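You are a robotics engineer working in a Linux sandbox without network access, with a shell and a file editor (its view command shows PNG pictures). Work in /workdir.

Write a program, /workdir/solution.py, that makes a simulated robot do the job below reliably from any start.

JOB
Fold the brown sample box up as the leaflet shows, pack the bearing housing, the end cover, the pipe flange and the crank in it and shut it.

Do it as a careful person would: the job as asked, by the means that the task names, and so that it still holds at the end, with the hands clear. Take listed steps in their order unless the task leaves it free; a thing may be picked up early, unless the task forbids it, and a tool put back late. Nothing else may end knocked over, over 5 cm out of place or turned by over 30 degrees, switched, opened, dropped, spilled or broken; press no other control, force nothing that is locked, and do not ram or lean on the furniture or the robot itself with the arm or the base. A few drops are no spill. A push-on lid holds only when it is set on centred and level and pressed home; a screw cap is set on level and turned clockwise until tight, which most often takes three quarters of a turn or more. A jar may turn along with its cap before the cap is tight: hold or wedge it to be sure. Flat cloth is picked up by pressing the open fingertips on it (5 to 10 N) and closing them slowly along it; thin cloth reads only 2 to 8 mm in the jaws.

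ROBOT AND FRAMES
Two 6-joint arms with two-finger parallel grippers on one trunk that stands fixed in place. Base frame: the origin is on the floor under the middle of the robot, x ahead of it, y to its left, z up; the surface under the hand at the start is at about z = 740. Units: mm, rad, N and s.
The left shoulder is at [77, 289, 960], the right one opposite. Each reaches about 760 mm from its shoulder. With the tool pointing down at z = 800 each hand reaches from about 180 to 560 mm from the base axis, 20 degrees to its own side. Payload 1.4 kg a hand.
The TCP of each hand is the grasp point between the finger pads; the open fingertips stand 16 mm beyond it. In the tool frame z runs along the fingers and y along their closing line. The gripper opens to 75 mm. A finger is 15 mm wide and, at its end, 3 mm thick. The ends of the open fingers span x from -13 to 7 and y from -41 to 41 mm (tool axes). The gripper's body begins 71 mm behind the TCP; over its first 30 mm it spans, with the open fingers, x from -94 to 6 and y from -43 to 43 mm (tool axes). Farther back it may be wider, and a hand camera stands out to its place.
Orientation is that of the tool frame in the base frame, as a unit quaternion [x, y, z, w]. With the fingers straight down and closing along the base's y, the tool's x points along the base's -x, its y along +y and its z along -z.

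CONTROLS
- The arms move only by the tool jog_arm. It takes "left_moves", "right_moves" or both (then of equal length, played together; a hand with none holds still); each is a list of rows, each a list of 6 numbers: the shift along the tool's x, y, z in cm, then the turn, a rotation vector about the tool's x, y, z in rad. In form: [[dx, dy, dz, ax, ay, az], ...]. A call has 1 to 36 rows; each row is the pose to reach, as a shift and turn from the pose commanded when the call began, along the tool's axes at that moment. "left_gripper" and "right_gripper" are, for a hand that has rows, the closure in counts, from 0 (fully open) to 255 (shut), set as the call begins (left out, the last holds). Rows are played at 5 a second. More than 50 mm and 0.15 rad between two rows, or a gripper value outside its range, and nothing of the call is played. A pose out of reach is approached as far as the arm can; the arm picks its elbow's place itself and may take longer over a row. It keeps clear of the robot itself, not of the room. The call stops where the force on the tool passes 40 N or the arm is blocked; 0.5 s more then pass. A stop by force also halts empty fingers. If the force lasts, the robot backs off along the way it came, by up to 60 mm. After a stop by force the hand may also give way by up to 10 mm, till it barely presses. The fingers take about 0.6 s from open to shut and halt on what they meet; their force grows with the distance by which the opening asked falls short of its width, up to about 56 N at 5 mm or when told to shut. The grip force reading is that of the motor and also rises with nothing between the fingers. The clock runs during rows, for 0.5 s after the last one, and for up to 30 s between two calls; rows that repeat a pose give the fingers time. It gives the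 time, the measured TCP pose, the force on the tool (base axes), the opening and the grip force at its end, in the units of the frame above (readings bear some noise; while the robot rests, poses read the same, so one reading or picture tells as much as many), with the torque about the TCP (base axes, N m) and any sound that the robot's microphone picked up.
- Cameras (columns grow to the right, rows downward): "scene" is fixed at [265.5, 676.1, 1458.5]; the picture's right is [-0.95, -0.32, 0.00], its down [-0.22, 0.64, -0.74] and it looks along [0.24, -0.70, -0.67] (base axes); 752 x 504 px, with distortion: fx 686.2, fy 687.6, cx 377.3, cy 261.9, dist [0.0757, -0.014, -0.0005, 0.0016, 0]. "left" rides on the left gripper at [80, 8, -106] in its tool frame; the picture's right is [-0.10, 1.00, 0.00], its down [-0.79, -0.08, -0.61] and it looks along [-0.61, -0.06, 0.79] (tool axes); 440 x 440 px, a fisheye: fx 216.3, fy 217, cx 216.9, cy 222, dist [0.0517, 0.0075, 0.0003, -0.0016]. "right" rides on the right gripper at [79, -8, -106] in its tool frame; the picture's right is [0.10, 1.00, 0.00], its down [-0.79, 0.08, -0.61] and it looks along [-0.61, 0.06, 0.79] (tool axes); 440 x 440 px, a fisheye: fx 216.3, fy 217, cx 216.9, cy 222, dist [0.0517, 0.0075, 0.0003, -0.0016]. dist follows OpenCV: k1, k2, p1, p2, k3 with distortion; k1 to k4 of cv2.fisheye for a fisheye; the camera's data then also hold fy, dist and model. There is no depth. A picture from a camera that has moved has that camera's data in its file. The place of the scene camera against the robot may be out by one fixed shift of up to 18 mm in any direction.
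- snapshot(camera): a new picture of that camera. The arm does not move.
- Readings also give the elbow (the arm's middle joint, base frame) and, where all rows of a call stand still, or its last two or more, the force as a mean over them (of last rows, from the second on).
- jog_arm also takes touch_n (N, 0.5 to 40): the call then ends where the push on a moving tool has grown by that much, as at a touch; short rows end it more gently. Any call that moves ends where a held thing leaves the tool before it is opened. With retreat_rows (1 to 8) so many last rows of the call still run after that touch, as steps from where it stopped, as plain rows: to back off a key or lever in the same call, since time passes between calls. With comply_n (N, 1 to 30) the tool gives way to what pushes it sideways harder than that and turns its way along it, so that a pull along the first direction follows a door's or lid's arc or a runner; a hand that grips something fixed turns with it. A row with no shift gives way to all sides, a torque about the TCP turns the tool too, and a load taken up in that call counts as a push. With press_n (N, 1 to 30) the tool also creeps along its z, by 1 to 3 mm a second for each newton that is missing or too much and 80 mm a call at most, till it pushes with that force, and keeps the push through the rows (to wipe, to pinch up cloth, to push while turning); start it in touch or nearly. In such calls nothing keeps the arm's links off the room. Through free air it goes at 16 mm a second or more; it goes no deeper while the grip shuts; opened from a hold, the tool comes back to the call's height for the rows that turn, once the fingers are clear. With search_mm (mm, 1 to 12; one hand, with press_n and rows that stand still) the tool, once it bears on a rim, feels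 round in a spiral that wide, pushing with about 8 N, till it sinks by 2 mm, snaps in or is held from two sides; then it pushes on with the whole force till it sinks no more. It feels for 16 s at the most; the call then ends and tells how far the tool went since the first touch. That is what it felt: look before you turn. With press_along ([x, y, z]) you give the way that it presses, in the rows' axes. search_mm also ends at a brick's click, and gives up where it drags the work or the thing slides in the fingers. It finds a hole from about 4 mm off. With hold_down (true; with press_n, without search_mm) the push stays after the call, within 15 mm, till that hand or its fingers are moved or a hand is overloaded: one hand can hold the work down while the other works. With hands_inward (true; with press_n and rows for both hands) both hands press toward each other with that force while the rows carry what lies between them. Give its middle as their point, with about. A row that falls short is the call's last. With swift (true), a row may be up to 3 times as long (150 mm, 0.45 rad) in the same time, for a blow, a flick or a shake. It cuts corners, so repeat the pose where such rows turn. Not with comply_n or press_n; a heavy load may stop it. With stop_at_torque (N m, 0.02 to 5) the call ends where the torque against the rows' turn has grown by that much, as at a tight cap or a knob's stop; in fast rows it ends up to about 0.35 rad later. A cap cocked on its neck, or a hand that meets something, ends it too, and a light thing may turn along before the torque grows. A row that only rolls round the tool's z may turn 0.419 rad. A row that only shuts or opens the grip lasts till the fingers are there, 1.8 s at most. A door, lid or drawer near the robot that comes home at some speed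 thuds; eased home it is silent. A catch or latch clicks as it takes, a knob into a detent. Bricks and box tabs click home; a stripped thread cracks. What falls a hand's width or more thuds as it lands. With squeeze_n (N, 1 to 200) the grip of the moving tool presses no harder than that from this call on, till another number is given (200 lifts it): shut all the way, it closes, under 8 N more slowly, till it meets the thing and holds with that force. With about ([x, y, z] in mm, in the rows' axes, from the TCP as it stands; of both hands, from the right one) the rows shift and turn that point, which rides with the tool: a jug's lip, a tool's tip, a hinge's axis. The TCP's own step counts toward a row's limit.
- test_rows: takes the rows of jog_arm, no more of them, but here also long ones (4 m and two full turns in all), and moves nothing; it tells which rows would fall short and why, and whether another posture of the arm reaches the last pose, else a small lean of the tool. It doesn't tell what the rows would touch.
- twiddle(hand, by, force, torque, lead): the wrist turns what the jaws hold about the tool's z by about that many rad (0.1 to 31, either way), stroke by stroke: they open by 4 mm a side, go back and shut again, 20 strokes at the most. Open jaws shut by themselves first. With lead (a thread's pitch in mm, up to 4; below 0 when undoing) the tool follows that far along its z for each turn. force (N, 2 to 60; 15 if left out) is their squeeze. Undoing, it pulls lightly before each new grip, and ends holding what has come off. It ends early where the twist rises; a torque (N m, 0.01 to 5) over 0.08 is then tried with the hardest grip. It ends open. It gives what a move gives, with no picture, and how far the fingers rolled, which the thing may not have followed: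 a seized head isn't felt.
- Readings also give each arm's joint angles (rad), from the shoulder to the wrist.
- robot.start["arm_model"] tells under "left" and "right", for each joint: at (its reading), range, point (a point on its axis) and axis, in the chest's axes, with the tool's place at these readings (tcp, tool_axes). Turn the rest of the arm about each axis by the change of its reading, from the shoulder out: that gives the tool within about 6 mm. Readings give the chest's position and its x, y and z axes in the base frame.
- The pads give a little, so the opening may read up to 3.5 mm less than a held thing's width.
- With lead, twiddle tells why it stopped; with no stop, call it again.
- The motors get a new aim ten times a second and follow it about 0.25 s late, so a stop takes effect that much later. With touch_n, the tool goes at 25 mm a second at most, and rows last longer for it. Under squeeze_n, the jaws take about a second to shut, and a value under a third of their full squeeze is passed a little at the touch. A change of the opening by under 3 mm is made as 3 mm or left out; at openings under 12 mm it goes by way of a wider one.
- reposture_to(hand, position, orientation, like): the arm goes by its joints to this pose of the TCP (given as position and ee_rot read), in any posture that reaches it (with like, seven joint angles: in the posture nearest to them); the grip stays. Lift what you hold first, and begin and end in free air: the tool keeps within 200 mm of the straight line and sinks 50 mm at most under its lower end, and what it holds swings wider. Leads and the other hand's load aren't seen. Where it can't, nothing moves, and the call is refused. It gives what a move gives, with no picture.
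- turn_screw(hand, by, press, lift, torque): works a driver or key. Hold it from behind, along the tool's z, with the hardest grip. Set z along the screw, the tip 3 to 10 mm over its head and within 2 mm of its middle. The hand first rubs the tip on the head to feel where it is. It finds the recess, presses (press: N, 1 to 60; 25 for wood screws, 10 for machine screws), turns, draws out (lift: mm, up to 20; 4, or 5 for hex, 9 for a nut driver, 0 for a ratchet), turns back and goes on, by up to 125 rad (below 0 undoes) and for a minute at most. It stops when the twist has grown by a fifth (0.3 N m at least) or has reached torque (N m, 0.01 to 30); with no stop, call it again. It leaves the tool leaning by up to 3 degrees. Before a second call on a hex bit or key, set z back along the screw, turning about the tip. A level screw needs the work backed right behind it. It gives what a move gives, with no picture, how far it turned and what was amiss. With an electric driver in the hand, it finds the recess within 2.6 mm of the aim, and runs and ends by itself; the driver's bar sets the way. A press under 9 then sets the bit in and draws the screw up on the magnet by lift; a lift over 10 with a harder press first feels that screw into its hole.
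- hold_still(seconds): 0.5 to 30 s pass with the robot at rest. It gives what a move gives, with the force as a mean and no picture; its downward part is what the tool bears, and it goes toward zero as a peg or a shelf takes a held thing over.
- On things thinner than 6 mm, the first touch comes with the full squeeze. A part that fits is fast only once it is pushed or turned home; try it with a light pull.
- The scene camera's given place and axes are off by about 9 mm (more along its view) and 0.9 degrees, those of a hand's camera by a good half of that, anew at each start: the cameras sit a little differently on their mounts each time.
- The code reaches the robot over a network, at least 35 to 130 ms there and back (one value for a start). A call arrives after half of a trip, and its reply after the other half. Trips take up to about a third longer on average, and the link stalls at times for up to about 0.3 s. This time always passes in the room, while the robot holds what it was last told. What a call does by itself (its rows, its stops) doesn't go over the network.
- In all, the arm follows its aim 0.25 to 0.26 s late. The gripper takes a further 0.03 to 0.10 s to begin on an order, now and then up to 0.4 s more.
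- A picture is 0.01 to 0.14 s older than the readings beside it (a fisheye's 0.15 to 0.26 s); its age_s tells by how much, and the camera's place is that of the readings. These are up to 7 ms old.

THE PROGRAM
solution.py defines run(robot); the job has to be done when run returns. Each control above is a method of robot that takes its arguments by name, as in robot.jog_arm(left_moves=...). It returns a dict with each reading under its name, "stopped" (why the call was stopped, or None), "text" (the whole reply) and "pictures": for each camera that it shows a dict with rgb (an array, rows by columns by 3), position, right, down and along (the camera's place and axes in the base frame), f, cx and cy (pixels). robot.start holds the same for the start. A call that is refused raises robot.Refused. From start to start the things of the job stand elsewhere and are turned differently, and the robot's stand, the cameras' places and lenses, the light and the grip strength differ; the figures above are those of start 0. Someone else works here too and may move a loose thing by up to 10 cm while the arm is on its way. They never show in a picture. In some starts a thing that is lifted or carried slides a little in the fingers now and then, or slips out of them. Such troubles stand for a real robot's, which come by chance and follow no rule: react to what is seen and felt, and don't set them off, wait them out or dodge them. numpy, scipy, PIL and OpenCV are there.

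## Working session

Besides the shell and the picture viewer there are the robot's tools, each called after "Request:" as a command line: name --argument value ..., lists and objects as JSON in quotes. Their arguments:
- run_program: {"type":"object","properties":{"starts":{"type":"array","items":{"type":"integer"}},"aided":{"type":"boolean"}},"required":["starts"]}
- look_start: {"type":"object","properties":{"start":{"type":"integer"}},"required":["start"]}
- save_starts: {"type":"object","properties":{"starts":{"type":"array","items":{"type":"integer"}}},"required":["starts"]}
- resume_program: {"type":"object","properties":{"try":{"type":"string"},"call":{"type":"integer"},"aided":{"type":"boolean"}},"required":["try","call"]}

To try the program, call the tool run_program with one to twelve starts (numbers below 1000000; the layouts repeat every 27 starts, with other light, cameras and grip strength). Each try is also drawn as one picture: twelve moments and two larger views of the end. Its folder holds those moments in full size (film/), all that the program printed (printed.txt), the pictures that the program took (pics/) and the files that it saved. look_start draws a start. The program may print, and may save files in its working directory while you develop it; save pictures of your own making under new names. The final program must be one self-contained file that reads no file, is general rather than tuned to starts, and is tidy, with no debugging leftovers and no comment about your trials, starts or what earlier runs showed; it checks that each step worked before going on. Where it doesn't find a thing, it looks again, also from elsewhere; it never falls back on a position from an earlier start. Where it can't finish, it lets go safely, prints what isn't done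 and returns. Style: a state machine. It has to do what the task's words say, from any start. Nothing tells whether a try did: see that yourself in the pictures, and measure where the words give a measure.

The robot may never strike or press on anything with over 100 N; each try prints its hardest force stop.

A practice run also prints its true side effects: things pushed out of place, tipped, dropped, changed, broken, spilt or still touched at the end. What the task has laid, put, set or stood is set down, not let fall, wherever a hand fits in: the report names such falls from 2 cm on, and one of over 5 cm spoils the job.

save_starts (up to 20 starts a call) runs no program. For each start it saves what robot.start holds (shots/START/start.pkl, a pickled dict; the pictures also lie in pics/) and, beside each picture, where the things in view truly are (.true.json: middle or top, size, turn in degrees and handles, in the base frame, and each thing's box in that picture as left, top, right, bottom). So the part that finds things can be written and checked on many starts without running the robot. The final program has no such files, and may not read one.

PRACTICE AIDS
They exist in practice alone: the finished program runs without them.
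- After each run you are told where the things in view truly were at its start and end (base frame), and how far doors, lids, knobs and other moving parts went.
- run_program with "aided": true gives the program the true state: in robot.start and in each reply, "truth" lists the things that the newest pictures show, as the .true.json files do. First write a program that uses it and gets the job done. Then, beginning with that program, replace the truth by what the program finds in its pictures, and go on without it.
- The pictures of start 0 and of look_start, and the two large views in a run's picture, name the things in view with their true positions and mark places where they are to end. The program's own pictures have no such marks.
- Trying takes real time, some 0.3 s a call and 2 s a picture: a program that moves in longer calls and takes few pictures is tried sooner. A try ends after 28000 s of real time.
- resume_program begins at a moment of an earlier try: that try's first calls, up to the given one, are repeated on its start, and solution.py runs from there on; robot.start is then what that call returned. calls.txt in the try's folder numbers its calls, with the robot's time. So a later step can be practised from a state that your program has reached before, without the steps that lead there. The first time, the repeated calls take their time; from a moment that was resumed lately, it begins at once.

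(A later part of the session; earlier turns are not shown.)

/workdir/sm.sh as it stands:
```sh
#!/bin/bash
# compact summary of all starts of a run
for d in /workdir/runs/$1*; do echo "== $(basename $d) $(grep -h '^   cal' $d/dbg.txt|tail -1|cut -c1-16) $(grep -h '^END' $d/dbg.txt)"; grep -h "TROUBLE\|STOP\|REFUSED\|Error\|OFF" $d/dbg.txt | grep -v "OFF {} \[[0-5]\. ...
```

Request:
run_program --starts '[27,28,37,38,33,40,43,51]' --aided true

```text
start 27: the program ran to its end; ended at 1282 s after 702 calls; force stops 0; side effects: none; picture: runs/065_start27/film.png
truly, at the start (base frame, mm): brown sample box middle [490.0, -25.0, 741.0], turned -12.0 degrees; bearing housing middle [252.0, 84.0, 751.0], turned -4.0 degrees; brown sample box inside top [491.0, -23.0, 743.0], turned -12.0 degrees; end cover middle [369.0, 235.0, 751.0], turned -147.0 degrees; pipe flange middle [335.0, -271.0, 752.0], turned 144.0 degrees; crank middle [207.0, -166.0, 751.0], turned 96.0 degrees; brown sample box left front ear middle [357.0, -97.0, 741.0], turned to 0.0 degrees (shut 90.0, open 0.0); brown sample box left back ear middle [396.0, 92.0, 741.0], turned to 0.0 degrees (shut 90.0, open 0.0); brown sample box left lid wing middle [424.0, 182.0, 741.0], turned to 0.0 degrees (shut 90.0, open 0.0); brown sample box left side middle [377.0, -2.0, 741.0], turned to 0.0 degrees (shut 90.0, open 0.0); brown sample box inner wall middle [462.0, -164.0, 741.0], turned to 0.0 degrees (shut 90.0, open 0.0); brown sample box wall top middle [466.0, -142.0, 741.0], turned to 0.0 degrees (shut 90.0, open 0.0); brown sample box front wall middle [471.0, -119.0, 741.0], turned to -0.0 degrees (shut 90.0, open 0.0); brown sample box back wall middle [510.0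, 69.0, 741.0], turned to -0.0 degrees (shut 90.0, open 0.0); brown sample box lid middle [528.0, 158.0, 741.0], turned to 0.0 degrees (shut 90.0, open 0.0); brown sample box lid flap middle [546.0, 243.0, 741.0], turned to 0.0 degrees (shut 90.0, open 0.0)
truly, at the end (base frame, mm): brown sample box inside top [403.0, 2.0, 743.0], turned 90.0 degrees; brown sample box right side middle [405.0, 98.0, 761.0], turned to 89.3 degrees (shut 90.0, open 0.0); brown sample box right lid wing middle [402.0, 94.0, 762.0], turned to 87.1 degrees (shut 90.0, open 0.0); brown sample box left side middle [404.0, -95.0, 761.0], turned to 91.0 degrees (shut 90.0, open 0.0); brown sample box back wall middle [328.0, 2.0, 761.0], turned to 90.6 degrees (shut 90.0, open 0.0); brown sample box lid middle [400.0, 2.0, 777.0], turned to 92.3 degrees (shut 90.0, open 0.0); brown sample box wall top middle [478.0, 1.0, 781.0], turned to 80.8 degrees (shut 90.0, open 0.0); brown sample box inner wall middle [474.0, 1.0, 762.0], turned to 98.0 degrees (shut 90.0, open 0.0); brown sample box front wall middle [481.0, 1.0, 761.0], turned to 89.3 degrees (shut 90.0, open 0.0)
truly, parts that move: brown sample box left front ear turns from 90 (shut) to 0 (open) degrees: 0 at the start, -78.5 to 152.6 on the way, 89.5 at the end; brown sample box left back ear turns from 90 (shut) to 0 (open) degrees: 0 at the start, -78.4 to 155.5 on the way, 90 at the end; brown sample box left lid wing turns from 90 (shut) to 0 (open) degrees: 0 at the start, 0 to 98.7 on the way, 87.3 at the end; brown sample box left side turns from 90 (shut) to 0 (open) degrees: 0 at the start, 0 to 160.5 on the way, 91 at the end; brown sample box inner wall turns from 90 (shut) to 0 (open) degrees: 0 at the start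, 0 to 107.9 on the way, 98 at the end; brown sample box wall top turns from 90 (shut) to 0 (open) degrees: 0 at the start, -1.2 to 98.2 on the way, 80.8 at the end; brown sample box front wall turns from 90 (shut) to 0 (open) degrees: -0 at the start, -0.4 to 90.7 on the way, 89.3 at the end; brown sample box back wall turns from 90 (shut) to 0 (open) degrees: -0 at the start, -0.5 to 90.6 on the way, 90.6 at the end

start 28: the program ran to its end; ended at 1206 s after 719 calls; force stops 1, the hardest at 40 N; side effects: none; picture: runs/065_start28/film.png
truly, at the start (base frame, mm): brown sample box middle [361.0, -174.0, 741.0], turned -20.0 degrees; bearing housing middle [337.0, 145.0, 751.0], turned -132.0 degrees; brown sample box inside top [361.0, -172.0, 743.0], turned -20.0 degrees; end cover middle [231.0, 170.0, 751.0], turned 13.0 degrees; pipe flange middle [298.0, -516.0, 752.0], turned 79.0 degrees; crank middle [315.0, -405.0, 751.0], turned -72.0 degrees; brown sample box left back ear middle [284.0, -45.0, 741.0], turned to 0.0 degrees (shut 90.0, open 0.0); brown sample box left lid wing middle [324.0, 41.0, 741.0], turned to 0.0 degrees (shut 90.0, open 0.0); brown sample box left side middle [251.0, -135.0, 741.0], turned to 0.0 degrees (shut 90.0, open 0.0); brown sample box back wall middle [393.0, -83.0, 741.0], turned to -0.0 degrees (shut 90.0, open 0.0); brown sample box lid middle [423.0, 3.0, 741.0], turned to 0.0 degrees (shut 90.0, open 0.0); brown sample box inner wall middle [313.0, -307.0, 741.0], turned to 0.0 degrees (shut 90.0, open 0.0); brown sample box wall top middle [321.0, -286.0, 741.0], turned to 0.0 degrees (shut 90.0, open 0.0); brown sample box front wall middle [328.0, -264.0, 741.0], turned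 to -0.0 degrees (shut 90.0, open 0.0); brown sample box left front ear middle [219.0, -227.0, 741.0], turned to 0.0 degrees (shut 90.0, open 0.0); brown sample box lid flap middle [452.0, 84.0, 741.0], turned to 0.0 degrees (shut 90.0, open 0.0)
truly, at the end (base frame, mm): brown sample box middle [389.0, -103.0, 741.0], turned 1.0 degrees; bearing housing middle [392.0, 387.0, 751.0], turned 168.0 degrees; brown sample box inside top [389.0, -101.0, 743.0], turned 1.0 degrees; end cover middle [491.0, 389.0, 751.0], turned 43.0 degrees; pipe flange middle [298.0, -516.0, 752.0], turned 79.0 degrees; crank middle [315.0, -405.0, 751.0], turned -72.0 degrees; brown sample box inner wall middle [391.0, -205.0, 773.0], turned to 18.3 degrees (shut 90.0, open 0.0); brown sample box left front ear middle [317.0, -175.0, 762.0], turned to 95.5 degrees (shut 90.0, open 0.0); brown sample box wall top middle [391.0, -216.0, 754.0], turned to 92.7 degrees (shut 90.0, open 0.0); brown sample box front wall middle [391.0, -199.0, 746.0], turned to 13.3 degrees (shut 90.0, open 0.0); brown sample box lid flap middle [384.0, 171.0, 742.0], turned to 0.3 degrees (shut 90.0, open 0.0); brown sample box left side middle [291.0, -105.0, 761.0], turned to 87.5 degrees (shut 90.0, open 0.0); brown sample box right front ear middle [464.0, -175.0, 762.0], turned to 88.6 degrees (shut 90.0, open 0.0); brown sample box left lid wing middle [279.0, 85.0, 742.0], turned to 0.2 degrees (shut 90.0, open 0.0); brown sample box lid middle [385.0, 84.0, 742.0], turned to -0.2 degrees (shut 90.0, open 0.0); brown sample box right side middle [486.0, -101.0, 761.0], turned to 86.3 degrees (shut 90.0, open 0.0)
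truly, parts that move: brown sample box left back ear turns from 90 (shut) to 0 (open) degrees: 0 at the start, -78 to 148.2 on the way, 84.9 at the end; brown sample box left lid wing turns from 90 (shut) to 0 (open) degrees: 0 at the start, 0 to 0.4 on the way, 0.2 at the end; brown sample box left side turns from 90 (shut) to 0 (open) degrees: 0 at the start, 0 to 160.4 on the way, 87.5 at the end; brown sample box back wall turns from 90 (shut) to 0 (open) degrees: -0 at the start, -0 to 1.7 on the way, 0.2 at the end; brown sample box lid turns from 90 (shut) to 0 (open) degrees: 0 at the start, -0.4 to 0.1 on the way, -0.2 at the end; brown sample box inner wall turns from 90 (shut) to 0 (open) degrees: 0 at the start, -0.1 to 38.2 on the way, 18.3 at the end; brown sample box wall top turns from 90 (shut) to 0 (open) degrees: 0 at the start, -0.7 to 154.2 on the way, 92.7 at the end; brown sample box front wall turns from 90 (shut) to 0 (open) degrees: -0 at the start, -0.6 to 90.9 on the way, 13.3 at the end
sides: stopped in row 4 (left hand): the force on the tool passed its limit at 40 N (the readings are from after the stop); the commanded pose is now the measured one
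Not done: rolling the front wall in, creasing the flap, creasing the wings, raising the back wall, packing the parts, shutting the lid

start 37: the program ran to its end; ended at 1052 s after 575 calls; force stops 0; side effects: none; picture: runs/065_start37/film.png
truly, at the start (base frame, mm): brown sample box middle [296.0, 13.0, 741.0], turned -103.0 degrees; bearing housing middle [321.0, 202.0, 751.0], turned 97.0 degrees; brown sample box inside top [297.0, 12.0, 743.0], turned -103.0 degrees; end cover middle [512.0, 142.0, 751.0], turned -148.0 degrees; pipe flange middle [265.0, -215.0, 752.0], turned 106.0 degrees; crank middle [358.0, -235.0, 751.0], turned -43.0 degrees; brown sample box left side middle [321.0, 126.0, 741.0], turned to 0.0 degrees (shut 90.0, open 0.0); brown sample box right back ear middle [363.0, -121.0, 741.0], turned to 0.0 degrees (shut 90.0, open 0.0); brown sample box right side middle [270.0, -101.0, 741.0], turned to 0.0 degrees (shut 90.0, open 0.0); brown sample box left front ear middle [226.0, 147.0, 741.0], turned to 0.0 degrees (shut 90.0, open 0.0); brown sample box left back ear middle [414.0, 105.0, 741.0], turned to 0.0 degrees (shut 90.0, open 0.0); brown sample box right lid wing middle [457.0, -133.0, 741.0], turned to 0.0 degrees (shut 90.0, open 0.0); brown sample box back wall middle [389.0, -8.0, 741.0], turned to -0.0 degrees (shut 90.0, open 0.0); brown sample box right front ear middle [175.0, -79.0, 741.0], turned to 0.0 degrees (shut 90.0, open 0.0); brown sample box front wall middle [202.0, 34.0, 741.0], turned to -0.0 degrees (shut 90.0, open 0.0); brown sample box wall top middle [179.0, 39.0, 741.0], turned to -0.0 degrees (shut 90.0, open 0.0)
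truly, at the end (base frame, mm): brown sample box middle [394.0, -109.0, 742.0], turned -1.0 degrees; bearing housing middle [408.0, 379.0, 751.0], turned -173.0 degrees; brown sample box inside top [394.0, -107.0, 743.0], turned -1.0 degrees; end cover middle [504.0, 379.0, 751.0], turned -87.0 degrees; pipe flange middle [402.0, -387.0, 752.0], turned 91.0 degrees; crank middle [502.0, -387.0, 751.0], turned 46.0 degrees; brown sample box wall top middle [393.0, -183.0, 781.0], turned to 80.7 degrees (shut 90.0, open 0.0); brown sample box left front ear middle [321.0, -182.0, 760.0], turned to 89.5 degrees (shut 90.0, open 0.0); brown sample box front wall middle [393.0, -186.0, 761.0], turned to 89.3 degrees (shut 90.0, open 0.0); brown sample box inner wall middle [393.0, -179.0, 762.0], turned to 98.1 degrees (shut 90.0, open 0.0); brown sample box lid flap middle [397.0, 165.0, 742.0], turned to 0.2 degrees (shut 90.0, open 0.0); brown sample box left side middle [298.0, -108.0, 761.0], turned to 91.2 degrees (shut 90.0, open 0.0); brown sample box left lid wing middle [289.0, 82.0, 742.0], turned to 0.2 degrees (shut 90.0, open 0.0); brown sample box lid middle [396.0, 78.0, 742.0], turned to -0.0 degrees (shut 90.0, open 0.0); brown sample box right side middle [490.0, -110.0, 761.0], turned to 89.9 degrees (shut 90.0, open 0.0); brown sample box left back ear middle [320.0, -31.0, 760.0], turned to 78.9 degrees (shut 90.0, open 0.0)
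truly, parts that move: brown sample box left side turns from 90 (shut) to 0 (open) degrees: 0 at the start, 0 to 159.9 on the way, 91.2 at the end; brown sample box right back ear turns from 90 (shut) to 0 (open) degrees: 0 at the start, -77 to 150.6 on the way, 86.2 at the end; brown sample box right side turns from 90 (shut) to 0 (open) degrees: 0 at the start, 0 to 160.1 on the way, 89.9 at the end; brown sample box left front ear turns from 90 (shut) to 0 (open) degrees: 0 at the start, -76.3 to 140.5 on the way, 89.5 at the end; brown sample box left back ear turns from 90 (shut) to 0 (open) degrees: 0 at the start, -76.2 to 138.3 on the way, 78.9 at the end; brown sample box right lid wing turns from 90 (shut) to 0 (open) degrees: 0 at the start, 0 to 0.4 on the way, 0.4 at the end; brown sample box back wall turns from 90 (shut) to 0 (open) degrees: -0 at the start, -0.1 to 6.2 on the way, -0 at the end; brown sample box right front ear turns from 90 (shut) to 0 (open) degrees: 0 at the start, -77 to 143.8 on the way, 89.5 at the end
Not done: creasing the flap, creasing the wings, raising the back wall, packing the parts, shutting the lid

start 38: the program ran to its end; ended at 1179 s after 603 calls; force stops 0; side effects: none; picture: runs/065_start38/film.png
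truly, at the start (base frame, mm): brown sample box middle [524.0, -36.0, 741.0], turned 128.0 degrees; bearing housing middle [364.0, 204.0, 751.0], turned -173.0 degrees; brown sample box inside top [523.0, -37.0, 743.0], turned 128.0 degrees; end cover middle [513.0, 250.0, 751.0], turned 153.0 degrees; pipe flange middle [360.0, -320.0, 752.0], turned 70.0 degrees; crank middle [618.0, -213.0, 751.0], turned 160.0 degrees; brown sample box right back ear middle [378.0, -5.0, 741.0], turned to 0.0 degrees (shut 90.0, open 0.0); brown sample box right side middle [452.0, 55.0, 741.0], turned to 0.0 degrees (shut 90.0, open 0.0); brown sample box right lid wing middle [309.0, -71.0, 741.0], turned to 0.0 degrees (shut 90.0, open 0.0); brown sample box right front ear middle [529.0, 115.0, 741.0], turned to 0.0 degrees (shut 90.0, open 0.0); brown sample box back wall middle [449.0, -96.0, 741.0], turned to -0.0 degrees (shut 90.0, open 0.0); brown sample box lid flap middle [310.0, -207.0, 741.0], turned to 0.0 degrees (shut 90.0, open 0.0); brown sample box lid middle [378.0, -153.0, 741.0], turned to 0.0 degrees (shut 90.0, open 0.0); brown sample box left lid wing middle [442.0, -238.0, 741.0], turned to 0.0 degrees (shut 90.0, open 0.0); brown sample box front wall middle [600.0, 23.0, 741.0], turned to -0.0 degrees (shut 90.0, open 0.0); brown sample box wall top middle [618.0, 38.0, 741.0], turned to 0.0 degrees (shut 90.0, open 0.0)
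truly, at the end (base frame, mm): brown sample box middle [381.0, -98.0, 741.0], turned 1.0 degrees; bearing housing middle [379.0, 389.0, 751.0], turned -84.0 degrees; brown sample box inside top [381.0, -97.0, 743.0], turned 1.0 degrees; end cover middle [477.0, 390.0, 751.0], turned -133.0 degrees; pipe flange middle [381.0, -387.0, 752.0], turned 174.0 degrees; crank middle [479.0, -385.0, 751.0], turned 177.0 degrees; brown sample box inner wall middle [383.0, -207.0, 783.0], turned to 23.7 degrees (shut 90.0, open 0.0); brown sample box wall top middle [383.0, -211.0, 761.0], turned to 55.2 degrees (shut 90.0, open 0.0); brown sample box left front ear middle [311.0, -173.0, 760.0], turned to 89.2 degrees (shut 90.0, open 0.0); brown sample box lid flap middle [375.0, 174.0, 766.0], turned to -0.0 degrees (shut 90.0, open 0.0); brown sample box front wall middle [383.0, -193.0, 750.0], turned to 24.8 degrees (shut 90.0, open 0.0); brown sample box left side middle [285.0, -100.0, 761.0], turned to 91.8 degrees (shut 90.0, open 0.0); brown sample box right front ear middle [454.0, -170.0, 760.0], turned to 89.3 degrees (shut 90.0, open 0.0); brown sample box left lid wing middle [270.0, 88.0, 756.0], turned to 0.1 degrees (shut 90.0, open 0.0); brown sample box lid middle [377.0, 88.0, 756.0], turned to -0.8 degrees (shut 90.0, open 0.0); brown sample box right side middle [477.0, -96.0, 761.0], turned to 91.8 degrees (shut 90.0, open 0.0)
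truly, parts that move: brown sample box right back ear turns from 90 (shut) to 0 (open) degrees: 0 at the start, -78.5 to 145.7 on the way, 83.6 at the end; brown sample box right side turns from 90 (shut) to 0 (open) degrees: 0 at the start, 0 to 160.5 on the way, 91.8 at the end; brown sample box right lid wing turns from 90 (shut) to 0 (open) degrees: 0 at the start, 0 to 0.2 on the way, 0.1 at the end; brown sample box right front ear turns from 90 (shut) to 0 (open) degrees: 0 at the start, -78.5 to 162.9 on the way, 89.3 at the end; brown sample box back wall turns from 90 (shut) to 0 (open) degrees: -0 at the start, -0.4 to 28 on the way, 8 at the end; brown sample box lid flap turns from 90 (shut) to 0 (open) degrees: 0 at the start, 0 to 0 on the way, -0 at the end; brown sample box lid turns from 90 (shut) to 0 (open) degrees: 0 at the start, -0.9 to 0.1 on the way, -0.8 at the end; brown sample box left lid wing turns from 90 (shut) to 0 (open) degrees: 0 at the start, 0 to 0.2 on the way, 0.1 at the end
Not done: rolling the front wall in, creasing the flap, creasing the wings, raising the back wall, packing the parts, shutting the lid

start 33: the program ran to its end; ended at 1214 s after 662 calls; force stops 0; side effects: none; picture: runs/065_start33/film.png
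truly, at the start (base frame, mm): brown sample box middle [494.0, -42.0, 741.0], turned 58.0 degrees; bearing housing middle [423.0, 214.0, 751.0], turned -45.0 degrees; brown sample box inside top [493.0, -41.0, 743.0], turned 58.0 degrees; end cover middle [437.0, 361.0, 751.0], turned 125.0 degrees; pipe flange middle [375.0, -327.0, 752.0], turned 67.0 degrees; crank middle [406.0, -221.0, 751.0], turned -59.0 degrees; brown sample box right lid wing middle [390.0, 150.0, 741.0], turned to 0.0 degrees (shut 90.0, open 0.0); brown sample box lid flap middle [262.0, 104.0, 741.0], turned to 0.0 degrees (shut 90.0, open 0.0); brown sample box lid middle [336.0, 58.0, 741.0], turned to -0.0 degrees (shut 90.0, open 0.0); brown sample box right back ear middle [475.0, 107.0, 741.0], turned to 0.0 degrees (shut 90.0, open 0.0); brown sample box back wall middle [413.0, 10.0, 741.0], turned to -0.0 degrees (shut 90.0, open 0.0); brown sample box left lid wing middle [277.0, -31.0, 741.0], turned to 0.0 degrees (shut 90.0, open 0.0); brown sample box left back ear middle [352.0, -89.0, 741.0], turned to 0.0 degrees (shut 90.0, open 0.0); brown sample box right side middle [556.0, 57.0, 741.0], turned to 0.0 degrees (shut 90.0, open 0.0); brown sample box left side middle [433.0, -140.0, 741.0], turned to 0.0 degrees (shut 90.0, open 0.0); brown sample box left front ear middle [515.0, -192.0, 741.0], turned to 0.0 degrees (shut 90.0, open 0.0)
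truly, at the end (base frame, mm): brown sample box middle [384.0, -90.0, 741.0], turned 0.0 degrees; bearing housing middle [389.0, 445.0, 751.0], turned 30.0 degrees; brown sample box inside top [384.0, -89.0, 743.0], turned 0.0 degrees; end cover middle [437.0, 361.0, 751.0], turned 125.0 degrees; pipe flange middle [485.0, -385.0, 752.0], turned -173.0 degrees; crank middle [384.0, -424.0, 751.0], turned 0.0 degrees; brown sample box wall top middle [384.0, -196.0, 770.0], turned to 51.5 degrees (shut 90.0, open 0.0); brown sample box inner wall middle [384.0, -179.0, 782.0], turned to 62.2 degrees (shut 90.0, open 0.0); brown sample box left front ear middle [313.0, -163.0, 760.0], turned to 92.5 degrees (shut 90.0, open 0.0); brown sample box front wall middle [384.0, -182.0, 754.0], turned to 40.5 degrees (shut 90.0, open 0.0); brown sample box lid flap middle [381.0, 184.0, 742.0], turned to 0.0 degrees (shut 90.0, open 0.0); brown sample box right front ear middle [456.0, -162.0, 760.0], turned to 92.5 degrees (shut 90.0, open 0.0); brown sample box left side middle [288.0, -91.0, 761.0], turned to 92.5 degrees (shut 90.0, open 0.0); brown sample box left lid wing middle [275.0, 99.0, 742.0], turned to 0.1 degrees (shut 90.0, open 0.0); brown sample box lid middle [382.0, 97.0, 742.0], turned to -0.2 degrees (shut 90.0, open 0.0); brown sample box right side middle [479.0, -89.0, 761.0], turned to 92.4 degrees (shut 90.0, open 0.0)
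truly, parts that move: brown sample box right lid wing turns from 90 (shut) to 0 (open) degrees: 0 at the start, 0 to 0.2 on the way, 0.1 at the end; brown sample box lid flap turns from 90 (shut) to 0 (open) degrees: 0 at the start, 0 to 0 on the way, 0 at the end; brown sample box lid turns from 90 (shut) to 0 (open) degrees: -0 at the start, -0.3 to 0.1 on the way, -0.2 at the end; brown sample box right back ear turns from 90 (shut) to 0 (open) degrees: 0 at the start, -78.6 to 135.3 on the way, 77.1 at the end; brown sample box back wall turns from 90 (shut) to 0 (open) degrees: -0 at the start, -0.4 to 4.2 on the way, 0.1 at the end; brown sample box left lid wing turns from 90 (shut) to 0 (open) degrees: 0 at the start, 0 to 0.2 on the way, 0.1 at the end; brown sample box left back ear turns from 90 (shut) to 0 (open) degrees: 0 at the start, -77.1 to 150.5 on the way, 86 at the end; brown sample box right side turns from 90 (shut) to 0 (open) degrees: 0 at the start, 0 to 160.6 on the way, 92.4 at the end
Not done: rolling the front wall in, creasing the flap, creasing the wings, raising the back wall, packing the parts, shutting the lid

start 40: the program ran to its end; ended at 1230 s after 727 calls; force stops 1, the hardest at 40 N; side effects: none; picture: runs/065_start40/film.png
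truly, at the start (base frame, mm): brown sample box middle [493.0, 14.0, 741.0], turned 89.0 degrees; bearing housing middle [345.0, 174.0, 751.0], turned 175.0 degrees; brown sample box inside top [491.0, 14.0, 743.0], turned 89.0 degrees; end cover middle [538.0, 283.0, 751.0], turned -173.0 degrees; pipe flange middle [482.0, -321.0, 752.0], turned -158.0 degrees; crank middle [614.0, -226.0, 751.0], turned 138.0 degrees; brown sample box right lid wing middle [305.0, 124.0, 741.0], turned to 0.0 degrees (shut 90.0, open 0.0); brown sample box right back ear middle [399.0, 131.0, 741.0], turned to 0.0 degrees (shut 90.0, open 0.0); brown sample box lid middle [305.0, 17.0, 741.0], turned to -0.0 degrees (shut 90.0, open 0.0); brown sample box back wall middle [396.0, 16.0, 741.0], turned to -0.0 degrees (shut 90.0, open 0.0); brown sample box lid flap middle [219.0, 19.0, 741.0], turned to -0.0 degrees (shut 90.0, open 0.0); brown sample box right side middle [495.0, 130.0, 741.0], turned to 0.0 degrees (shut 90.0, open 0.0); brown sample box left lid wing middle [301.0, -89.0, 741.0], turned to 0.0 degrees (shut 90.0, open 0.0); brown sample box left back ear middle [395.0, -100.0, 741.0], turned to 0.0 degrees (shut 90.0, open 0.0); brown sample box right front ear middle [592.0, 128.0, 741.0], turned to 0.0 degrees (shut 90.0, open 0.0); brown sample box left side middle [490.0, -102.0, 741.0], turned to 0.0 degrees (shut 90.0, open 0.0)
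truly, at the end (base frame, mm): brown sample box middle [376.0, -97.0, 741.0], turned -1.0 degrees; bearing housing middle [486.0, 381.0, 751.0], turned -96.0 degrees; brown sample box inside top [376.0, -95.0, 743.0], turned -1.0 degrees; end cover middle [390.0, 383.0, 751.0], turned -99.0 degrees; pipe flange middle [375.0, -391.0, 752.0], turned -39.0 degrees; crank middle [479.0, -390.0, 751.0], turned 137.0 degrees; brown sample box inner wall middle [374.0, -202.0, 777.0], turned to 5.5 degrees (shut 90.0, open 0.0); brown sample box wall top middle [374.0, -210.0, 756.0], turned to 89.9 degrees (shut 90.0, open 0.0); brown sample box left front ear middle [303.0, -169.0, 761.0], turned to 89.6 degrees (shut 90.0, open 0.0); brown sample box front wall middle [374.0, -192.0, 747.0], turned to 16.7 degrees (shut 90.0, open 0.0); brown sample box lid flap middle [379.0, 177.0, 742.0], turned to 0.0 degrees (shut 90.0, open 0.0); brown sample box left side middle [279.0, -96.0, 761.0], turned to 90.8 degrees (shut 90.0, open 0.0); brown sample box right front ear middle [485.0, -193.0, 759.0], turned to -28.7 degrees (shut 90.0, open 0.0); brown sample box left lid wing middle [271.0, 94.0, 742.0], turned to 0.0 degrees (shut 90.0, open 0.0); brown sample box lid middle [378.0, 90.0, 742.0], turned to -0.2 degrees (shut 90.0, open 0.0); brown sample box right side middle [475.0, -98.0, 761.0], turned to 82.0 degrees (shut 90.0, open 0.0)
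truly, parts that move: brown sample box right lid wing turns from 90 (shut) to 0 (open) degrees: 0 at the start, 0 to 0.1 on the way, 0.1 at the end; brown sample box right back ear turns from 90 (shut) to 0 (open) degrees: 0 at the start, -77.7 to 140.8 on the way, 80.5 at the end; brown sample box lid turns from 90 (shut) to 0 (open) degrees: -0 at the start, -0.8 to 0.1 on the way, -0.2 at the end; brown sample box back wall turns from 90 (shut) to 0 (open) degrees: -0 at the start, -0.1 to 3.7 on the way, 0.2 at the end; brown sample box lid flap turns from 90 (shut) to 0 (open) degrees: -0 at the start, -0 to -0 on the way, 0 at the end; brown sample box right side turns from 90 (shut) to 0 (open) degrees: 0 at the start, 0 to 160.3 on the way, 82 at the end; brown sample box left lid wing turns from 90 (shut) to 0 (open) degrees: 0 at the start, 0 to 0 on the way, 0 at the end; brown sample box left back ear turns from 90 (shut) to 0 (open) degrees: 0 at the start, -78.9 to 142.1 on the way, 81.1 at the end
ears: the left hand can't reach [535.  73. 810.]
front: stopped in row 6 (right hand): the force on the tool passed its limit at 40 N (the readings are from after the stop); the commanded pose is now the measured one
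Not done: rolling the front wall in, creasing the flap, creasing the wings, raising the back wall, packing the parts, shutting the lid

start 43: the program ran to its end; ended at 380 s after 218 calls; force stops 0; side effects: none; picture: runs/065_start43/film.png
truly, at the start (base frame, mm): brown sample box middle [458.0, -85.0, 741.0], turned -67.0 degrees; bearing housing middle [591.0, 312.0, 751.0], turned -77.0 degrees; brown sample box inside top [460.0, -84.0, 743.0], turned -67.0 degrees; end cover middle [510.0, 140.0, 751.0], turned -38.0 degrees; pipe flange middle [391.0, -357.0, 752.0], turned 22.0 degrees; crank middle [682.0, -233.0, 751.0], turned 72.0 degrees; brown sample box inner wall middle [327.0, -139.0, 741.0], turned to 0.0 degrees (shut 90.0, open 0.0); brown sample box wall top middle [348.0, -131.0, 741.0], turned to -0.0 degrees (shut 90.0, open 0.0); brown sample box right front ear middle [413.0, -229.0, 741.0], turned to 0.0 degrees (shut 90.0, open 0.0); brown sample box front wall middle [369.0, -122.0, 741.0], turned to -0.0 degrees (shut 90.0, open 0.0); brown sample box right side middle [503.0, -192.0, 741.0], turned to 0.0 degrees (shut 90.0, open 0.0); brown sample box left front ear middle [324.0, -15.0, 741.0], turned to 0.0 degrees (shut 90.0, open 0.0); brown sample box left side middle [414.0, 22.0, 741.0], turned to 0.0 degrees (shut 90.0, open 0.0); brown sample box right back ear middle [591.0, -155.0, 741.0], turned to 0.0 degrees (shut 90.0, open 0.0); brown sample box back wall middle [547.0, -48.0, 741.0], turned to -0.0 degrees (shut 90.0, open 0.0); brown sample box left back ear middle [502.0, 59.0, 741.0], turned to 0.0 degrees (shut 90.0, open 0.0)
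truly, at the end (base frame, mm): brown sample box middle [458.0, -85.0, 742.0], turned -67.0 degrees; bearing housing middle [384.0, 386.0, 751.0], turned -62.0 degrees; brown sample box inside top [460.0, -84.0, 743.0], turned -67.0 degrees; end cover middle [488.0, 386.0, 751.0], turned 51.0 degrees; pipe flange middle [391.0, -357.0, 752.0], turned 22.0 degrees; crank middle [682.0, -233.0, 751.0], turned 72.0 degrees; brown sample box right front ear middle [413.0, -229.0, 742.0], turned to 0.0 degrees (shut 90.0, open 0.0); brown sample box inner wall middle [327.0, -139.0, 742.0], turned to -0.0 degrees (shut 90.0, open 0.0); brown sample box wall top middle [348.0, -131.0, 742.0], turned to -0.0 degrees (shut 90.0, open 0.0); brown sample box front wall middle [369.0, -122.0, 742.0], turned to 0.0 degrees (shut 90.0, open 0.0); brown sample box right side middle [503.0, -192.0, 742.0], turned to 0.0 degrees (shut 90.0, open 0.0); brown sample box left front ear middle [324.0, -15.0, 742.0], turned to 0.0 degrees (shut 90.0, open 0.0); brown sample box left side middle [414.0, 22.0, 742.0], turned to 0.0 degrees (shut 90.0, open 0.0); brown sample box left back ear middle [502.0, 59.0, 742.0], turned to 0.0 degrees (shut 90.0, open 0.0); brown sample box right back ear middle [591.0, -155.0, 742.0], turned to 0.0 degrees (shut 90.0, open 0.0); brown sample box back wall middle [547.0, -48.0, 742.0], turned to -0.0 degrees (shut 90.0, open 0.0)
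truly, parts that move: brown sample box inner wall turns from 90 (shut) to 0 (open) degrees: 0 at the start, 0 to 0 on the way, -0 at the end; brown sample box wall top turns from 90 (shut) to 0 (open) degrees: -0 at the start, -0 to -0 on the way, -0 at the end; brown sample box right front ear turns from 90 (shut) to 0 (open) degrees: 0 at the start, 0 to 0 on the way, 0 at the end; brown sample box front wall turns from 90 (shut) to 0 (open) degrees: -0 at the start, -0 to -0 on the way, 0 at the end; brown sample box right side turns from 90 (shut) to 0 (open) degrees: 0 at the start, 0 to 0 on the way, 0 at the end; brown sample box left front ear turns from 90 (shut) to 0 (open) degrees: 0 at the start, 0 to 0 on the way, 0 at the end; brown sample box left side turns from 90 (shut) to 0 (open) degrees: 0 at the start, 0 to 0 on the way, 0 at the end; brown sample box right back ear turns from 90 (shut) to 0 (open) degrees: 0 at the start, 0 to 0 on the way, 0 at the end
clear: the crank isn't where it was
clear: the end cover isn't where it was
clear: the crank isn't where it was
clear: the end cover isn't where it was
clear: the end cover isn't where it was
clear: the crank isn't where it was
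clear: the crank isn't where it was
clear: the crank isn't where it was
clear: the crank isn't where it was
clear: the crank isn't where it was
Not done: making room, laying the blank out, raising the sides, tucking the ears in, rolling the front wall in, creasing the flap, creasing the wings, raising the back wall, packing the parts, shutting the lid

start 51: the program ran to its end; ended at 1258 s after 710 calls; force stops 0; side effects: none; picture: runs/065_start51/film.png
truly, at the start (base frame, mm): brown sample box middle [413.0, 43.0, 741.0], turned -75.0 degrees; bearing housing middle [394.0, 227.0, 751.0], turned 140.0 degrees; brown sample box inside top [414.0, 43.0, 743.0], turned -75.0 degrees; end cover middle [267.0, 293.0, 751.0], turned -158.0 degrees; pipe flange middle [278.0, -162.0, 752.0], turned -170.0 degrees; crank middle [594.0, -78.0, 751.0], turned 15.0 degrees; brown sample box right front ear middle [350.0, -95.0, 741.0], turned to 0.0 degrees (shut 90.0, open 0.0); brown sample box wall top middle [298.0, 11.0, 741.0], turned to 0.0 degrees (shut 90.0, open 0.0); brown sample box front wall middle [320.0, 17.0, 741.0], turned to -0.0 degrees (shut 90.0, open 0.0); brown sample box inner wall middle [276.0, 5.0, 741.0], turned to 0.0 degrees (shut 90.0, open 0.0); brown sample box left side middle [382.0, 155.0, 741.0], turned to 0.0 degrees (shut 90.0, open 0.0); brown sample box left front ear middle [288.0, 129.0, 741.0], turned to 0.0 degrees (shut 90.0, open 0.0); brown sample box right side middle [444.0, -69.0, 741.0], turned to 0.0 degrees (shut 90.0, open 0.0); brown sample box left back ear middle [474.0, 180.0, 741.0], turned to 0.0 degrees (shut 90.0, open 0.0); brown sample box right back ear middle [536.0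, -43.0, 741.0], turned to 0.0 degrees (shut 90.0, open 0.0); brown sample box back wall middle [506.0, 68.0, 741.0], turned to -0.0 degrees (shut 90.0, open 0.0)
truly, at the end (base frame, mm): brown sample box middle [381.0, -97.0, 741.0], turned 2.0 degrees; bearing housing middle [381.0, 393.0, 751.0], turned -131.0 degrees; brown sample box inside top [381.0, -95.0, 743.0], turned 2.0 degrees; end cover middle [483.0, 392.0, 751.0], turned -83.0 degrees; pipe flange middle [386.0, -380.0, 752.0], turned -93.0 degrees; crank middle [483.0, -381.0, 751.0], turned 1.0 degrees; brown sample box inner wall middle [384.0, -198.0, 773.0], turned to 27.2 degrees (shut 90.0, open 0.0); brown sample box left front ear middle [311.0, -173.0, 761.0], turned to 87.8 degrees (shut 90.0, open 0.0); brown sample box wall top middle [385.0, -210.0, 754.0], turned to 86.3 degrees (shut 90.0, open 0.0); brown sample box front wall middle [384.0, -192.0, 746.0], turned to 13.3 degrees (shut 90.0, open 0.0); brown sample box lid flap middle [374.0, 176.0, 763.0], turned to -0.0 degrees (shut 90.0, open 0.0); brown sample box left side middle [285.0, -99.0, 761.0], turned to 89.4 degrees (shut 90.0, open 0.0); brown sample box right front ear middle [456.0, -170.0, 761.0], turned to 85.5 degrees (shut 90.0, open 0.0); brown sample box left lid wing middle [270.0, 90.0, 754.0], turned to 0.1 degrees (shut 90.0, open 0.0); brown sample box lid middle [376.0, 90.0, 754.0], turned to -0.9 degrees (shut 90.0, open 0.0); brown sample box right side middle [478.0, -94.0, 761.0], turned to 89.8 degrees (shut 90.0, open 0.0)
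truly, parts that move: brown sample box right front ear turns from 90 (shut) to 0 (open) degrees: 0 at the start, -77.4 to 147.9 on the way, 85.5 at the end; brown sample box wall top turns from 90 (shut) to 0 (open) degrees: 0 at the start, -3.3 to 144.4 on the way, 86.3 at the end; brown sample box front wall turns from 90 (shut) to 0 (open) degrees: -0 at the start, -0.5 to 91.8 on the way, 13.3 at the end; brown sample box inner wall turns from 90 (shut) to 0 (open) degrees: 0 at the start, -0.2 to 53.4 on the way, 27.2 at the end; brown sample box left side turns from 90 (shut) to 0 (open) degrees: 0 at the start, 0 to 160.5 on the way, 89.4 at the end; brown sample box left front ear turns from 90 (shut) to 0 (open) degrees: 0 at the start, -78.5 to 152.1 on the way, 87.8 at the end; brown sample box right side turns from 90 (shut) to 0 (open) degrees: 0 at the start, 0 to 160.2 on the way, 89.8 at the end; brown sample box left back ear turns from 90 (shut) to 0 (open) degrees: 0 at the start, -78.5 to 153.5 on the way, 87.9 at the end
Not done: rolling the front wall in, creasing the flap, creasing the wings, raising the back wall, packing the parts, shutting the lid
```

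```bash
cd /workdir; ./sm.sh 065
```

```text
== 065_start27    cal 17 1.6847 END None [1, 5, 6, 6, 6, 8, 5, 13, 2, 6, 3] calls 702 clock 1282.2 real 1400
      1     OFF {'RB': 11} [1.  0.3]
      1     OFF {'RB': 11} [1.  0.5]
      1     OFF {'RB': 11} [0.8 0.4]
      1     OFF {'RB': 11} [1.8 0.3]
      1     OFF {'RB': 11} [1.2 0.3]
      1     OFF {'RF': -7, 'RB': 11} [0.9 0.4]
      1     OFF {'RF': -7, 'RB': 11} [3.2 0.3]
      1     OFF {'RF': -7, 'RB': 11} [3.2 0.5]
      1     OFF {'LF': -7, 'RF': -10, 'RB': 11} [3.2 0.7]
    true (412,-1,89.8) LS91 RS89 LF90 RF90 LB90 RB90 F89 T81 I98 B91 L92 LW87 RW87 FL102
== 065_start28    cal 17 2.3772 END front [1, 3, 8, 6, 5, 23, 0, 0, 0, 0, 0] calls 719 clock 1205.5 real 1475
      1    STOP 155 stopped in row 4 (left hand): the force on the tool passed its limit at 40 N (the readings are fro
      1   TROUBLE sides stopped in row 4 (left hand): the force on the tool passed its limit at 40 N (the readings are
      1    STOP 345 stopped in row 4 (right hand): the held thing left the tool; the commanded pose is now the measure
    true (383,-105,0.7) LS88 RS86 LF96 RF89 LB85 RB81 F13 T93 I18
== 065_start33    cal 16 1.5646 END front [1, 4, 3, 6, 6, 23, 0, 0, 0, 0, 0] calls 662 clock 1214.2 real 1383
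      1     OFF {'LB': -14} [0.5 0.3]
      1     OFF {'LB': -14} [0.6 0.5]
      1     OFF {'LB': -14} [1.8 0.2]
      1     OFF {'LB': -14} [1.1 0.2]
      1     OFF {'LB': -14} [2.1 0.3]
      1     OFF {'LB': -14} [3.1 0.1]
      1     OFF {'LB': -14} [3.4 0.4]
      1     OFF {'LB': -14} [3.2 0. ]
      1     OFF {'LB': -14} [3.1 0.1]
    true (381,-89,0.5) LS92 RS92 LF92 RF88 LB86 RB77 F40 T52 I62
== 065_start37    cal 15 3.8996 END flap [1, 5, 2, 6, 6, 11, 15, 0, 0, 0, 0] calls 575 clock 1051.6 real 1159
      1     OFF {} [8.5 0.2]
      1     OFF {'LF': -9, 'RF': -8} [3.3 0.4]
    true (385,-89,-0.9) LS91 RS90 LF90 RF90 LB79 RB86 F89 T81 I98
== 065_start38    cal 17 2.1851 END front [1, 5, 3, 6, 6, 23, 0, 0, 0, 0, 0] calls 603 clock 1178.7 real 1278
      1     OFF {'RB': -10} [1.  0.2]
      1     OFF {'RB': -10} [2.4 0.3]
      1     OFF {'RB': -9} [1.3 0.1]
      1     OFF {'RB': -9} [1.3 0.4]
      1     OFF {'RB': -9} [1.3 0.1]
      1     OFF {'RB': -9} [2.1 0.3]
      1     OFF {'RB': -9} [1.8 0.3]
      1     OFF {'RB': -9} [1.4 0.3]
      1    STOP 361 stopped in row 4 (right hand): the held thing left the tool; the commanded pose is now the measure
    true (382,-101,0.6) LS92 RS92 LF89 RF89 LB86 RB84 F25 T55 I24 B8
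== 065_start40    cal 13 1.3062 END front [1, 5, 2, 6, 6, 23, 0, 0, 0, 0, 0] calls 727 clock 1229.7 real 1351
      1   TROUBLE ears the left hand can't reach [535.  73. 810.]
      1     OFF {'RF': 109} [0.5 0. ]
      1     OFF {'RF': 109} [1.  0.2]
      1     OFF {'RF': 109} [0.7 0.2]
      1     OFF {'RF': 109} [1.2 0.2]
      1     OFF {'RF': 109} [0.5 0.1]
      1     OFF {'RF': 110} [1.6 0.1]
      1     OFF {'RF': 110} [2.  0.1]
      1     OFF {'RF': 110} [1.9 0.1]
    true (378,-97,0.0) LS91 RS82 LF90 RF-29 LB81 RB80 F18 T90 I5
== 065_start43    cal 17 2.5136 END clear [1, 13, 0, 0, 0, 0, 0, 0, 0, 0, 0] calls 218 clock 380.2 real 466
      1   TROUBLE clear the crank isn't where it was
      1   TROUBLE clear the end cover isn't where it was
      1   TROUBLE clear the crank isn't where it was
      2   TROUBLE clear the end cover isn't where it was
      5   TROUBLE clear the crank isn't where it was
    part crank far [ 676.5 -233.8] close None true ([682.0, -233.0, 751.0], 72.0)
== 065_start51    cal 16 2.0224 END front [1, 5, 2, 9, 6, 23, 0, 0, 0, 0, 0] calls 710 clock 1257.5 real 1379
      1     OFF {'LF': -7, 'RB': 14} [1.3 0.1]
      1     OFF {'LF': -7, 'RB': 14} [1.7 0.1]
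      1     OFF {'LF': -7, 'RB': 14} [1.1 0.4]
      1     OFF {'LF': -7, 'RB': 14} [0.9 0.1]
      1     OFF {'LF': -7, 'RB': 14} [1.6 0.3]
      1     OFF {'RB': 14} [1.9 0.6]
      1     OFF {'RB': 14} [1.1 0.2]
      1     OFF {'RB': 14} [1.9 0.1]
      1     OFF {'RB': 14} [2.  0.5]
    true (382,-104,1.1) LS89 RS90 LF88 RF86 LB88 RB74 F13 T86 I27 B7
```

```bash
cd /workdir && cat > fr.sh <<'EOF'
#!/bin/bash
# fr.sh run state nlines : compact log of one state
f=$(ls -d /workdir/runs/$1*|head -1)/dbg.txt
grep -v "measure wide=False\|OFF\|shut [0-9]\|peak \[\|lag \[" $f | sed -n "/ $2 #${4:-1}\$/,\$p" | sed -E 's/ (LB|RB)[-0-9]+//g; s/ +/ /g; s/F \[ ?/F[/; s/\[ /[/g' | head -${3:-60} | cut -c1-110
EOF
chmod +x fr.sh; for s in 28 33 38 51; do echo "== $s"; ./fr.sh 065_start$s front 46 2| grep -v pinched; done
```

```text
== 28
288 t=532 front #2
 seen (384,-109,0.6) LS88 RS88 LF94 RF83
 true (384,-109,1.1) LS90 RS87 LF95 RF85
 > lift right inner wall
 297 r narrowed [0.6 -143. 0.1] F[-0.2 -0.1 -6.3] w 32.8
 301 r rolled [0.2 -136.2 10.3] F[0.3 -0.2 -16.7] w 31.9
303 t=560 front #3
 seen (384,-108,0.9) LS89 RS87 LF94 RF83 I16
 true (384,-107,1.1) LS90 RS87 LF95 RF85 I12
 > seat_ears right
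 308 r seated [-72.6 -75.1 36.1] F[-0.2 0. -3.8] w 0.0
 311 r seated [68. -75.4 35.5] F[0.2 0. -4.4] w 0.0
 > sweep right inner wall
 325 r follow 69/69 extra 0.6 [-1.4 -48.2 20.9] F[-0. -1.4 -7.2] w 23.8
328 t=612 front #4
 seen (383,-109,0.9) LS90 RS88 LF94 RF83 F58 T44 I19
 true (384,-107,0.7) LS92 RS90 LF93 RF87 F52 T56 I18
 > roll_in right
 338 r follow 37/38 extra -2.0 [-0.8 -56.8 28. ] F[-0.3 3.1 -6.3] w 46.5
 344 r pressed [-0.7 -77.7 2.7] F[-0.3 0.6 -20. ] w 12.9
 STOP 345 stopped in row 4 (right hand): the held thing left the tool; the commanded pose is now the measured 
355 t=649 front #5
 seen (382,-109,1.0) LS90 RS87 LF94 RF83 F8 T80 I21
 true (384,-107,0.7) LS90 RS88 LF96 RF85 F14 T85 I18
 > roll_in right
 368 r follow 41/41 extra 2.9 [1.4 -50.2 17.8] F[-0.9 5.4 -4.4] w 46.5
 374 r pressed [1.1 -75.2 3. ] F[-0.3 0.1 -20.1] w 0.0
378 t=684 front #6
 seen (383,-108,0.9) LS90 RS88 LF94 RF83 F14 T87 I16
 true (384,-107,0.7) LS90 RS88 LF96 RF89 F13 T90 I18
 > roll_in right
 388 r follow 39/39 extra -2.0 [-1.6 -53.1 18.4] F[-0. 1.2 -4.8] w 45.6
 394 r pressed [-2.8 -79.4 2.7] F[-0.2 0.6 -20.1] w 0.0
398 t=716 front #7
 seen (383,-109,0.9) LS90 RS88 LF94 RF83 F16 T92 I11
 true (384,-106,1.1) LS90 RS89 LF96 RF89 F13 T92 I18
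 > roll_in right
 408 r follow 38/38 extra -2.0 [-3. -51.4 18. ] F[0.4 1. -4.3] w 45.6
 414 r pressed [-2.5 -77.4 2.4] F[-0.1 0.4 -20. ] w 0.0
418 t=747 front #8
 seen (383,-108,0.9) LS90 RS87 LF94 RF83 F15 T98 I7
 true (384,-106,1.1) LS90 RS89 LF96 RF89 F13 T92 I18
 > roll_in right
 428 r follow 38/38 extra -2.0 [-2. -52.4 17.7] F[-0. 1.1 -4.1] w 45.6
 434 r pressed [-2.8 -78. 2.5] F[-0.2 0.4 -19.9] w 0.0
== 33
267 t=511 front #2
 seen (386,-111,1.1) LS88 RS92 LF93 RF85
 true (385,-110,0.8) LS90 RS92 LF92 RF86
 > lift right inner wall
 276 r narrowed [-0.4 -143.7 0.9] F[-0.1 -0. -6.9] w 29.3
 280 r rolled [-1.4 -131. 3.4] F[0.4 -0.2 -15.5] w 9.4
282 t=541 front #3
 seen (386,-107,0.9) LS90 RS92 LF93 RF85 I3
 true (385,-104,0.8) LS90 RS92 LF92 RF86
 > lift right inner wall
 291 r narrowed [1.1 -143.4 0.3] F[-0.1 0. -6.6] w 29.6
 295 r rolled [0.7 -129.6 3.2] F[0.2 -0.5 -15.9] w 8.8
297 t=570 front #4
 seen (385,-106,0.9) LS90 RS92 LF93 RF85 I3
 true (385,-103,0.5) LS90 RS92 LF92 RF86
 > lift right inner wall
 306 r narrowed [-0.1 -143.6 0.7] F[-0.2 -0. -6.7] w 26.9
 310 r rolled [-0.2 -130.6 3. ] F[0.1 0. -15.2] w 8.5
312 t=597 front #5
 seen (385,-102,0.9) LS91 RS91 LF93 RF85 I3
 true (384,-99,0.8) LS90 RS92 LF92 RF86
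 > lift right inner wall
 321 r narrowed [1.2 -142.2 0.3] F[-0.1 -0.2 -6.5] w 29.1
 325 r rolled [0.5 -128.8 3. ] F[0.5 -0.5 -15.6] w 9.4
327 t=625 front #6
 seen (384,-98,1.0) LS91 RS91 LF93 RF85 I4
 true (383,-95,0.8) LS90 RS92 LF92 RF86
 > lift right inner wall
 336 r narrowed [1.4 -142.7 0.7] F[-0.2 -0. -6.8] w 29.0
 340 r rolled [0.7 -129.7 3.3] F[0.4 -0.4 -15.6] w 9.0
342 t=653 front #7
 seen (384,-95,0.9) LS91 RS91 LF93 RF85 I3
 true (383,-92,0.8) LS90 RS92 LF92 RF86
 > lift right inner wall
 351 r narrowed [1.2 -142.6 1. ] F[-0.1 -0. -7. ] w 27.4
 355 r rolled [1. -130.2 3.3] F[0.3 -0.1 -15.5] w 9.4
357 t=681 front #8
 seen (382,-90,1.0) LS91 RS91 LF93 RF85 I3
 true (382,-87,0.8) LS90 RS92 LF92 RF86
 > lift right inner wall
== 38
279 t=548 front #2
 seen (385,-105,1.0) LS87 RS79 LF89 RF91
 true (386,-107,0.6) LS90 RS79 LF91 RF94
 > lift right inner wall
 288 r narrowed [1.3 -141.9 0.3] F[-0. -0.2 -6.7] w 10.3
 292 r rolled [1.4 -135.5 3.2] F[-0.4 2.5 -15.9] w 8.6
294 t=576 front #3
 seen (383,-90,0.6) LS88 RS79 LF89 RF91 I2
 true (384,-89,0.6) LS90 RS79 LF91 RF93
 > lift right inner wall
 303 r narrowed [2.1 -141.5 -0.4] F[-0. -0.2 -6.3] w 32.4
 307 r rolled [1.6 -128.5 3.5] F[0.4 -0.9 -16. ] w 9.5
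309 t=604 front #4
 seen (382,-88,0.6) LS88 RS79 LF89 RF91 I2
 true (385,-88,0.3) LS90 RS79 LF91 RF93
 > lift right inner wall
 319 r rolled [0.4 -133.4 10.4] F[0.4 -1.4 -17.2] w 37.5
321 t=624 front #5
 seen (383,-91,0.5) LS88 RS79 LF89 RF91 I13
 true (384,-89,0.3) LS90 RS79 LF91 RF93 I9
 > lift right inner wall
 330 r narrowed [1.6 -142.5 0.4] F[-0. 0. -6.8] w 32.1
 334 r rolled [0.8 -135.4 10.3] F[0.4 -0.3 -17.4] w 31.6
336 t=652 front #6
 seen (383,-90,0.5) LS88 RS79 LF89 RF91 I21
 true (384,-90,0.3) LS90 RS79 LF91 RF93 I19
 > seat_ears right
 341 r seated [-70.2 -72.7 36.8] F[-0. -0.2 -4.7] w 0.0
 344 r seated [67.3 -76.1 35. ] F[0.5 0.1 -4.8] w 0.0
 > sweep right inner wall
 359 r follow 67/67 extra 3.8 [2.1 -70.5 36.4] F[-1.1 6.8 -3.6] w 24.6
 STOP 361 stopped in row 4 (right hand): the held thing left the tool; the commanded pose is now the measured 
369 t=713 front #7
 seen (383,-83,1.7) LS90 RS86 LF89 RF91 F40 T-4 I16
 true (386,-85,1.8) LS92 RS90 LF91 RF91 F35 I18 B8
 carry left 13
378 t=734 front #8
 seen (380,-102,0.9) LS91 RS90 LF89 RF91 F40 T-4 I16
 true (384,-105,0.6) LS90 RS90 LF91 RF91 F35 I18 B8
 > sweep right inner wall
 397 r follow 54/57 extra 5.0 [-0.3 -57.2 32.8] F[-0.1 -1.3 -17.4] w 23.8
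400 t=772 front #9
== 51
313 t=585 front #2
 seen (383,-105,-1.5) LS90 RS91 LF80 RF79
 true (384,-105,-1.1) LS89 RS91 LF88 RF85
 > lift right inner wall
 322 r narrowed [0.5 -145.2 -0.1] F[-0.2 0.4 -6.3] w 26.6
 326 r rolled [0.1 -133.3 2.9] F[0.2 0.6 -15.4] w 9.1
328 t=613 front #3
 seen (383,-99,-1.6) LS90 RS91 LF80 RF79
 true (384,-98,-1.5) LS89 RS91 LF87 RF85
 > lift right inner wall
 337 r narrowed [0.9 -143.5 -0.2] F[-0.2 0.1 -6.2] w 29.3
 341 r rolled [0.7 -131. 3.4] F[0.2 -0.2 -15.5] w 9.8
343 t=641 front #4
 seen (382,-93,-1.4) LS90 RS91 LF80 RF79
 true (383,-92,-1.1) LS89 RS91 LF87 RF85
 > lift right inner wall
 352 r narrowed [0.6 -143. 0.3] F[-0.1 0. -6.5] w 29.6
 356 r rolled [0.3 -131. 3.3] F[0.4 -0.2 -15.6] w 9.4
358 t=670 front #5
 seen (381,-91,-1.4) LS90 RS91 LF80 RF79
 true (383,-90,-0.8) LS89 RS91 LF87 RF85
 > lift right inner wall
 367 r narrowed [0.8 -142.2 -0.1] F[-0. -0.1 -6.3] w 33.8
 371 r rolled [1.5 -129.7 3.2] F[0.4 -0.7 -15.4] w 9.8
373 t=698 front #6
 seen (382,-88,-1.3) LS90 RS91 LF80 RF79
 true (383,-87,-1.1) LS89 RS91 LF87 RF85
 > lift right inner wall
 382 r narrowed [1.1 -142.3 -0.3] F[-0.1 -0.1 -6.1] w 38.6
 386 r rolled [1.8 -136.2 10.1] F[0.2 -0.7 -16.4] w 37.2
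388 t=726 front #7
 seen (382,-89,-1.3) LS90 RS91 LF80 RF79 I13
 true (383,-87,-1.1) LS89 RS91 LF87 RF85 I10
 > lift right inner wall
 397 r narrowed [1.7 -143.5 -0.1] F[-0. 0.1 -6.7] w 34.3
 401 r rolled [1.5 -137.1 9.9] F[0.3 -0.1 -16.9] w 33.5
403 t=754 front #8
 seen (381,-87,-1.3) LS90 RS91 LF80 RF79 I18
 true (383,-87,-0.8) LS89 RS91 LF87 RF85 I17
 carry left 13
```

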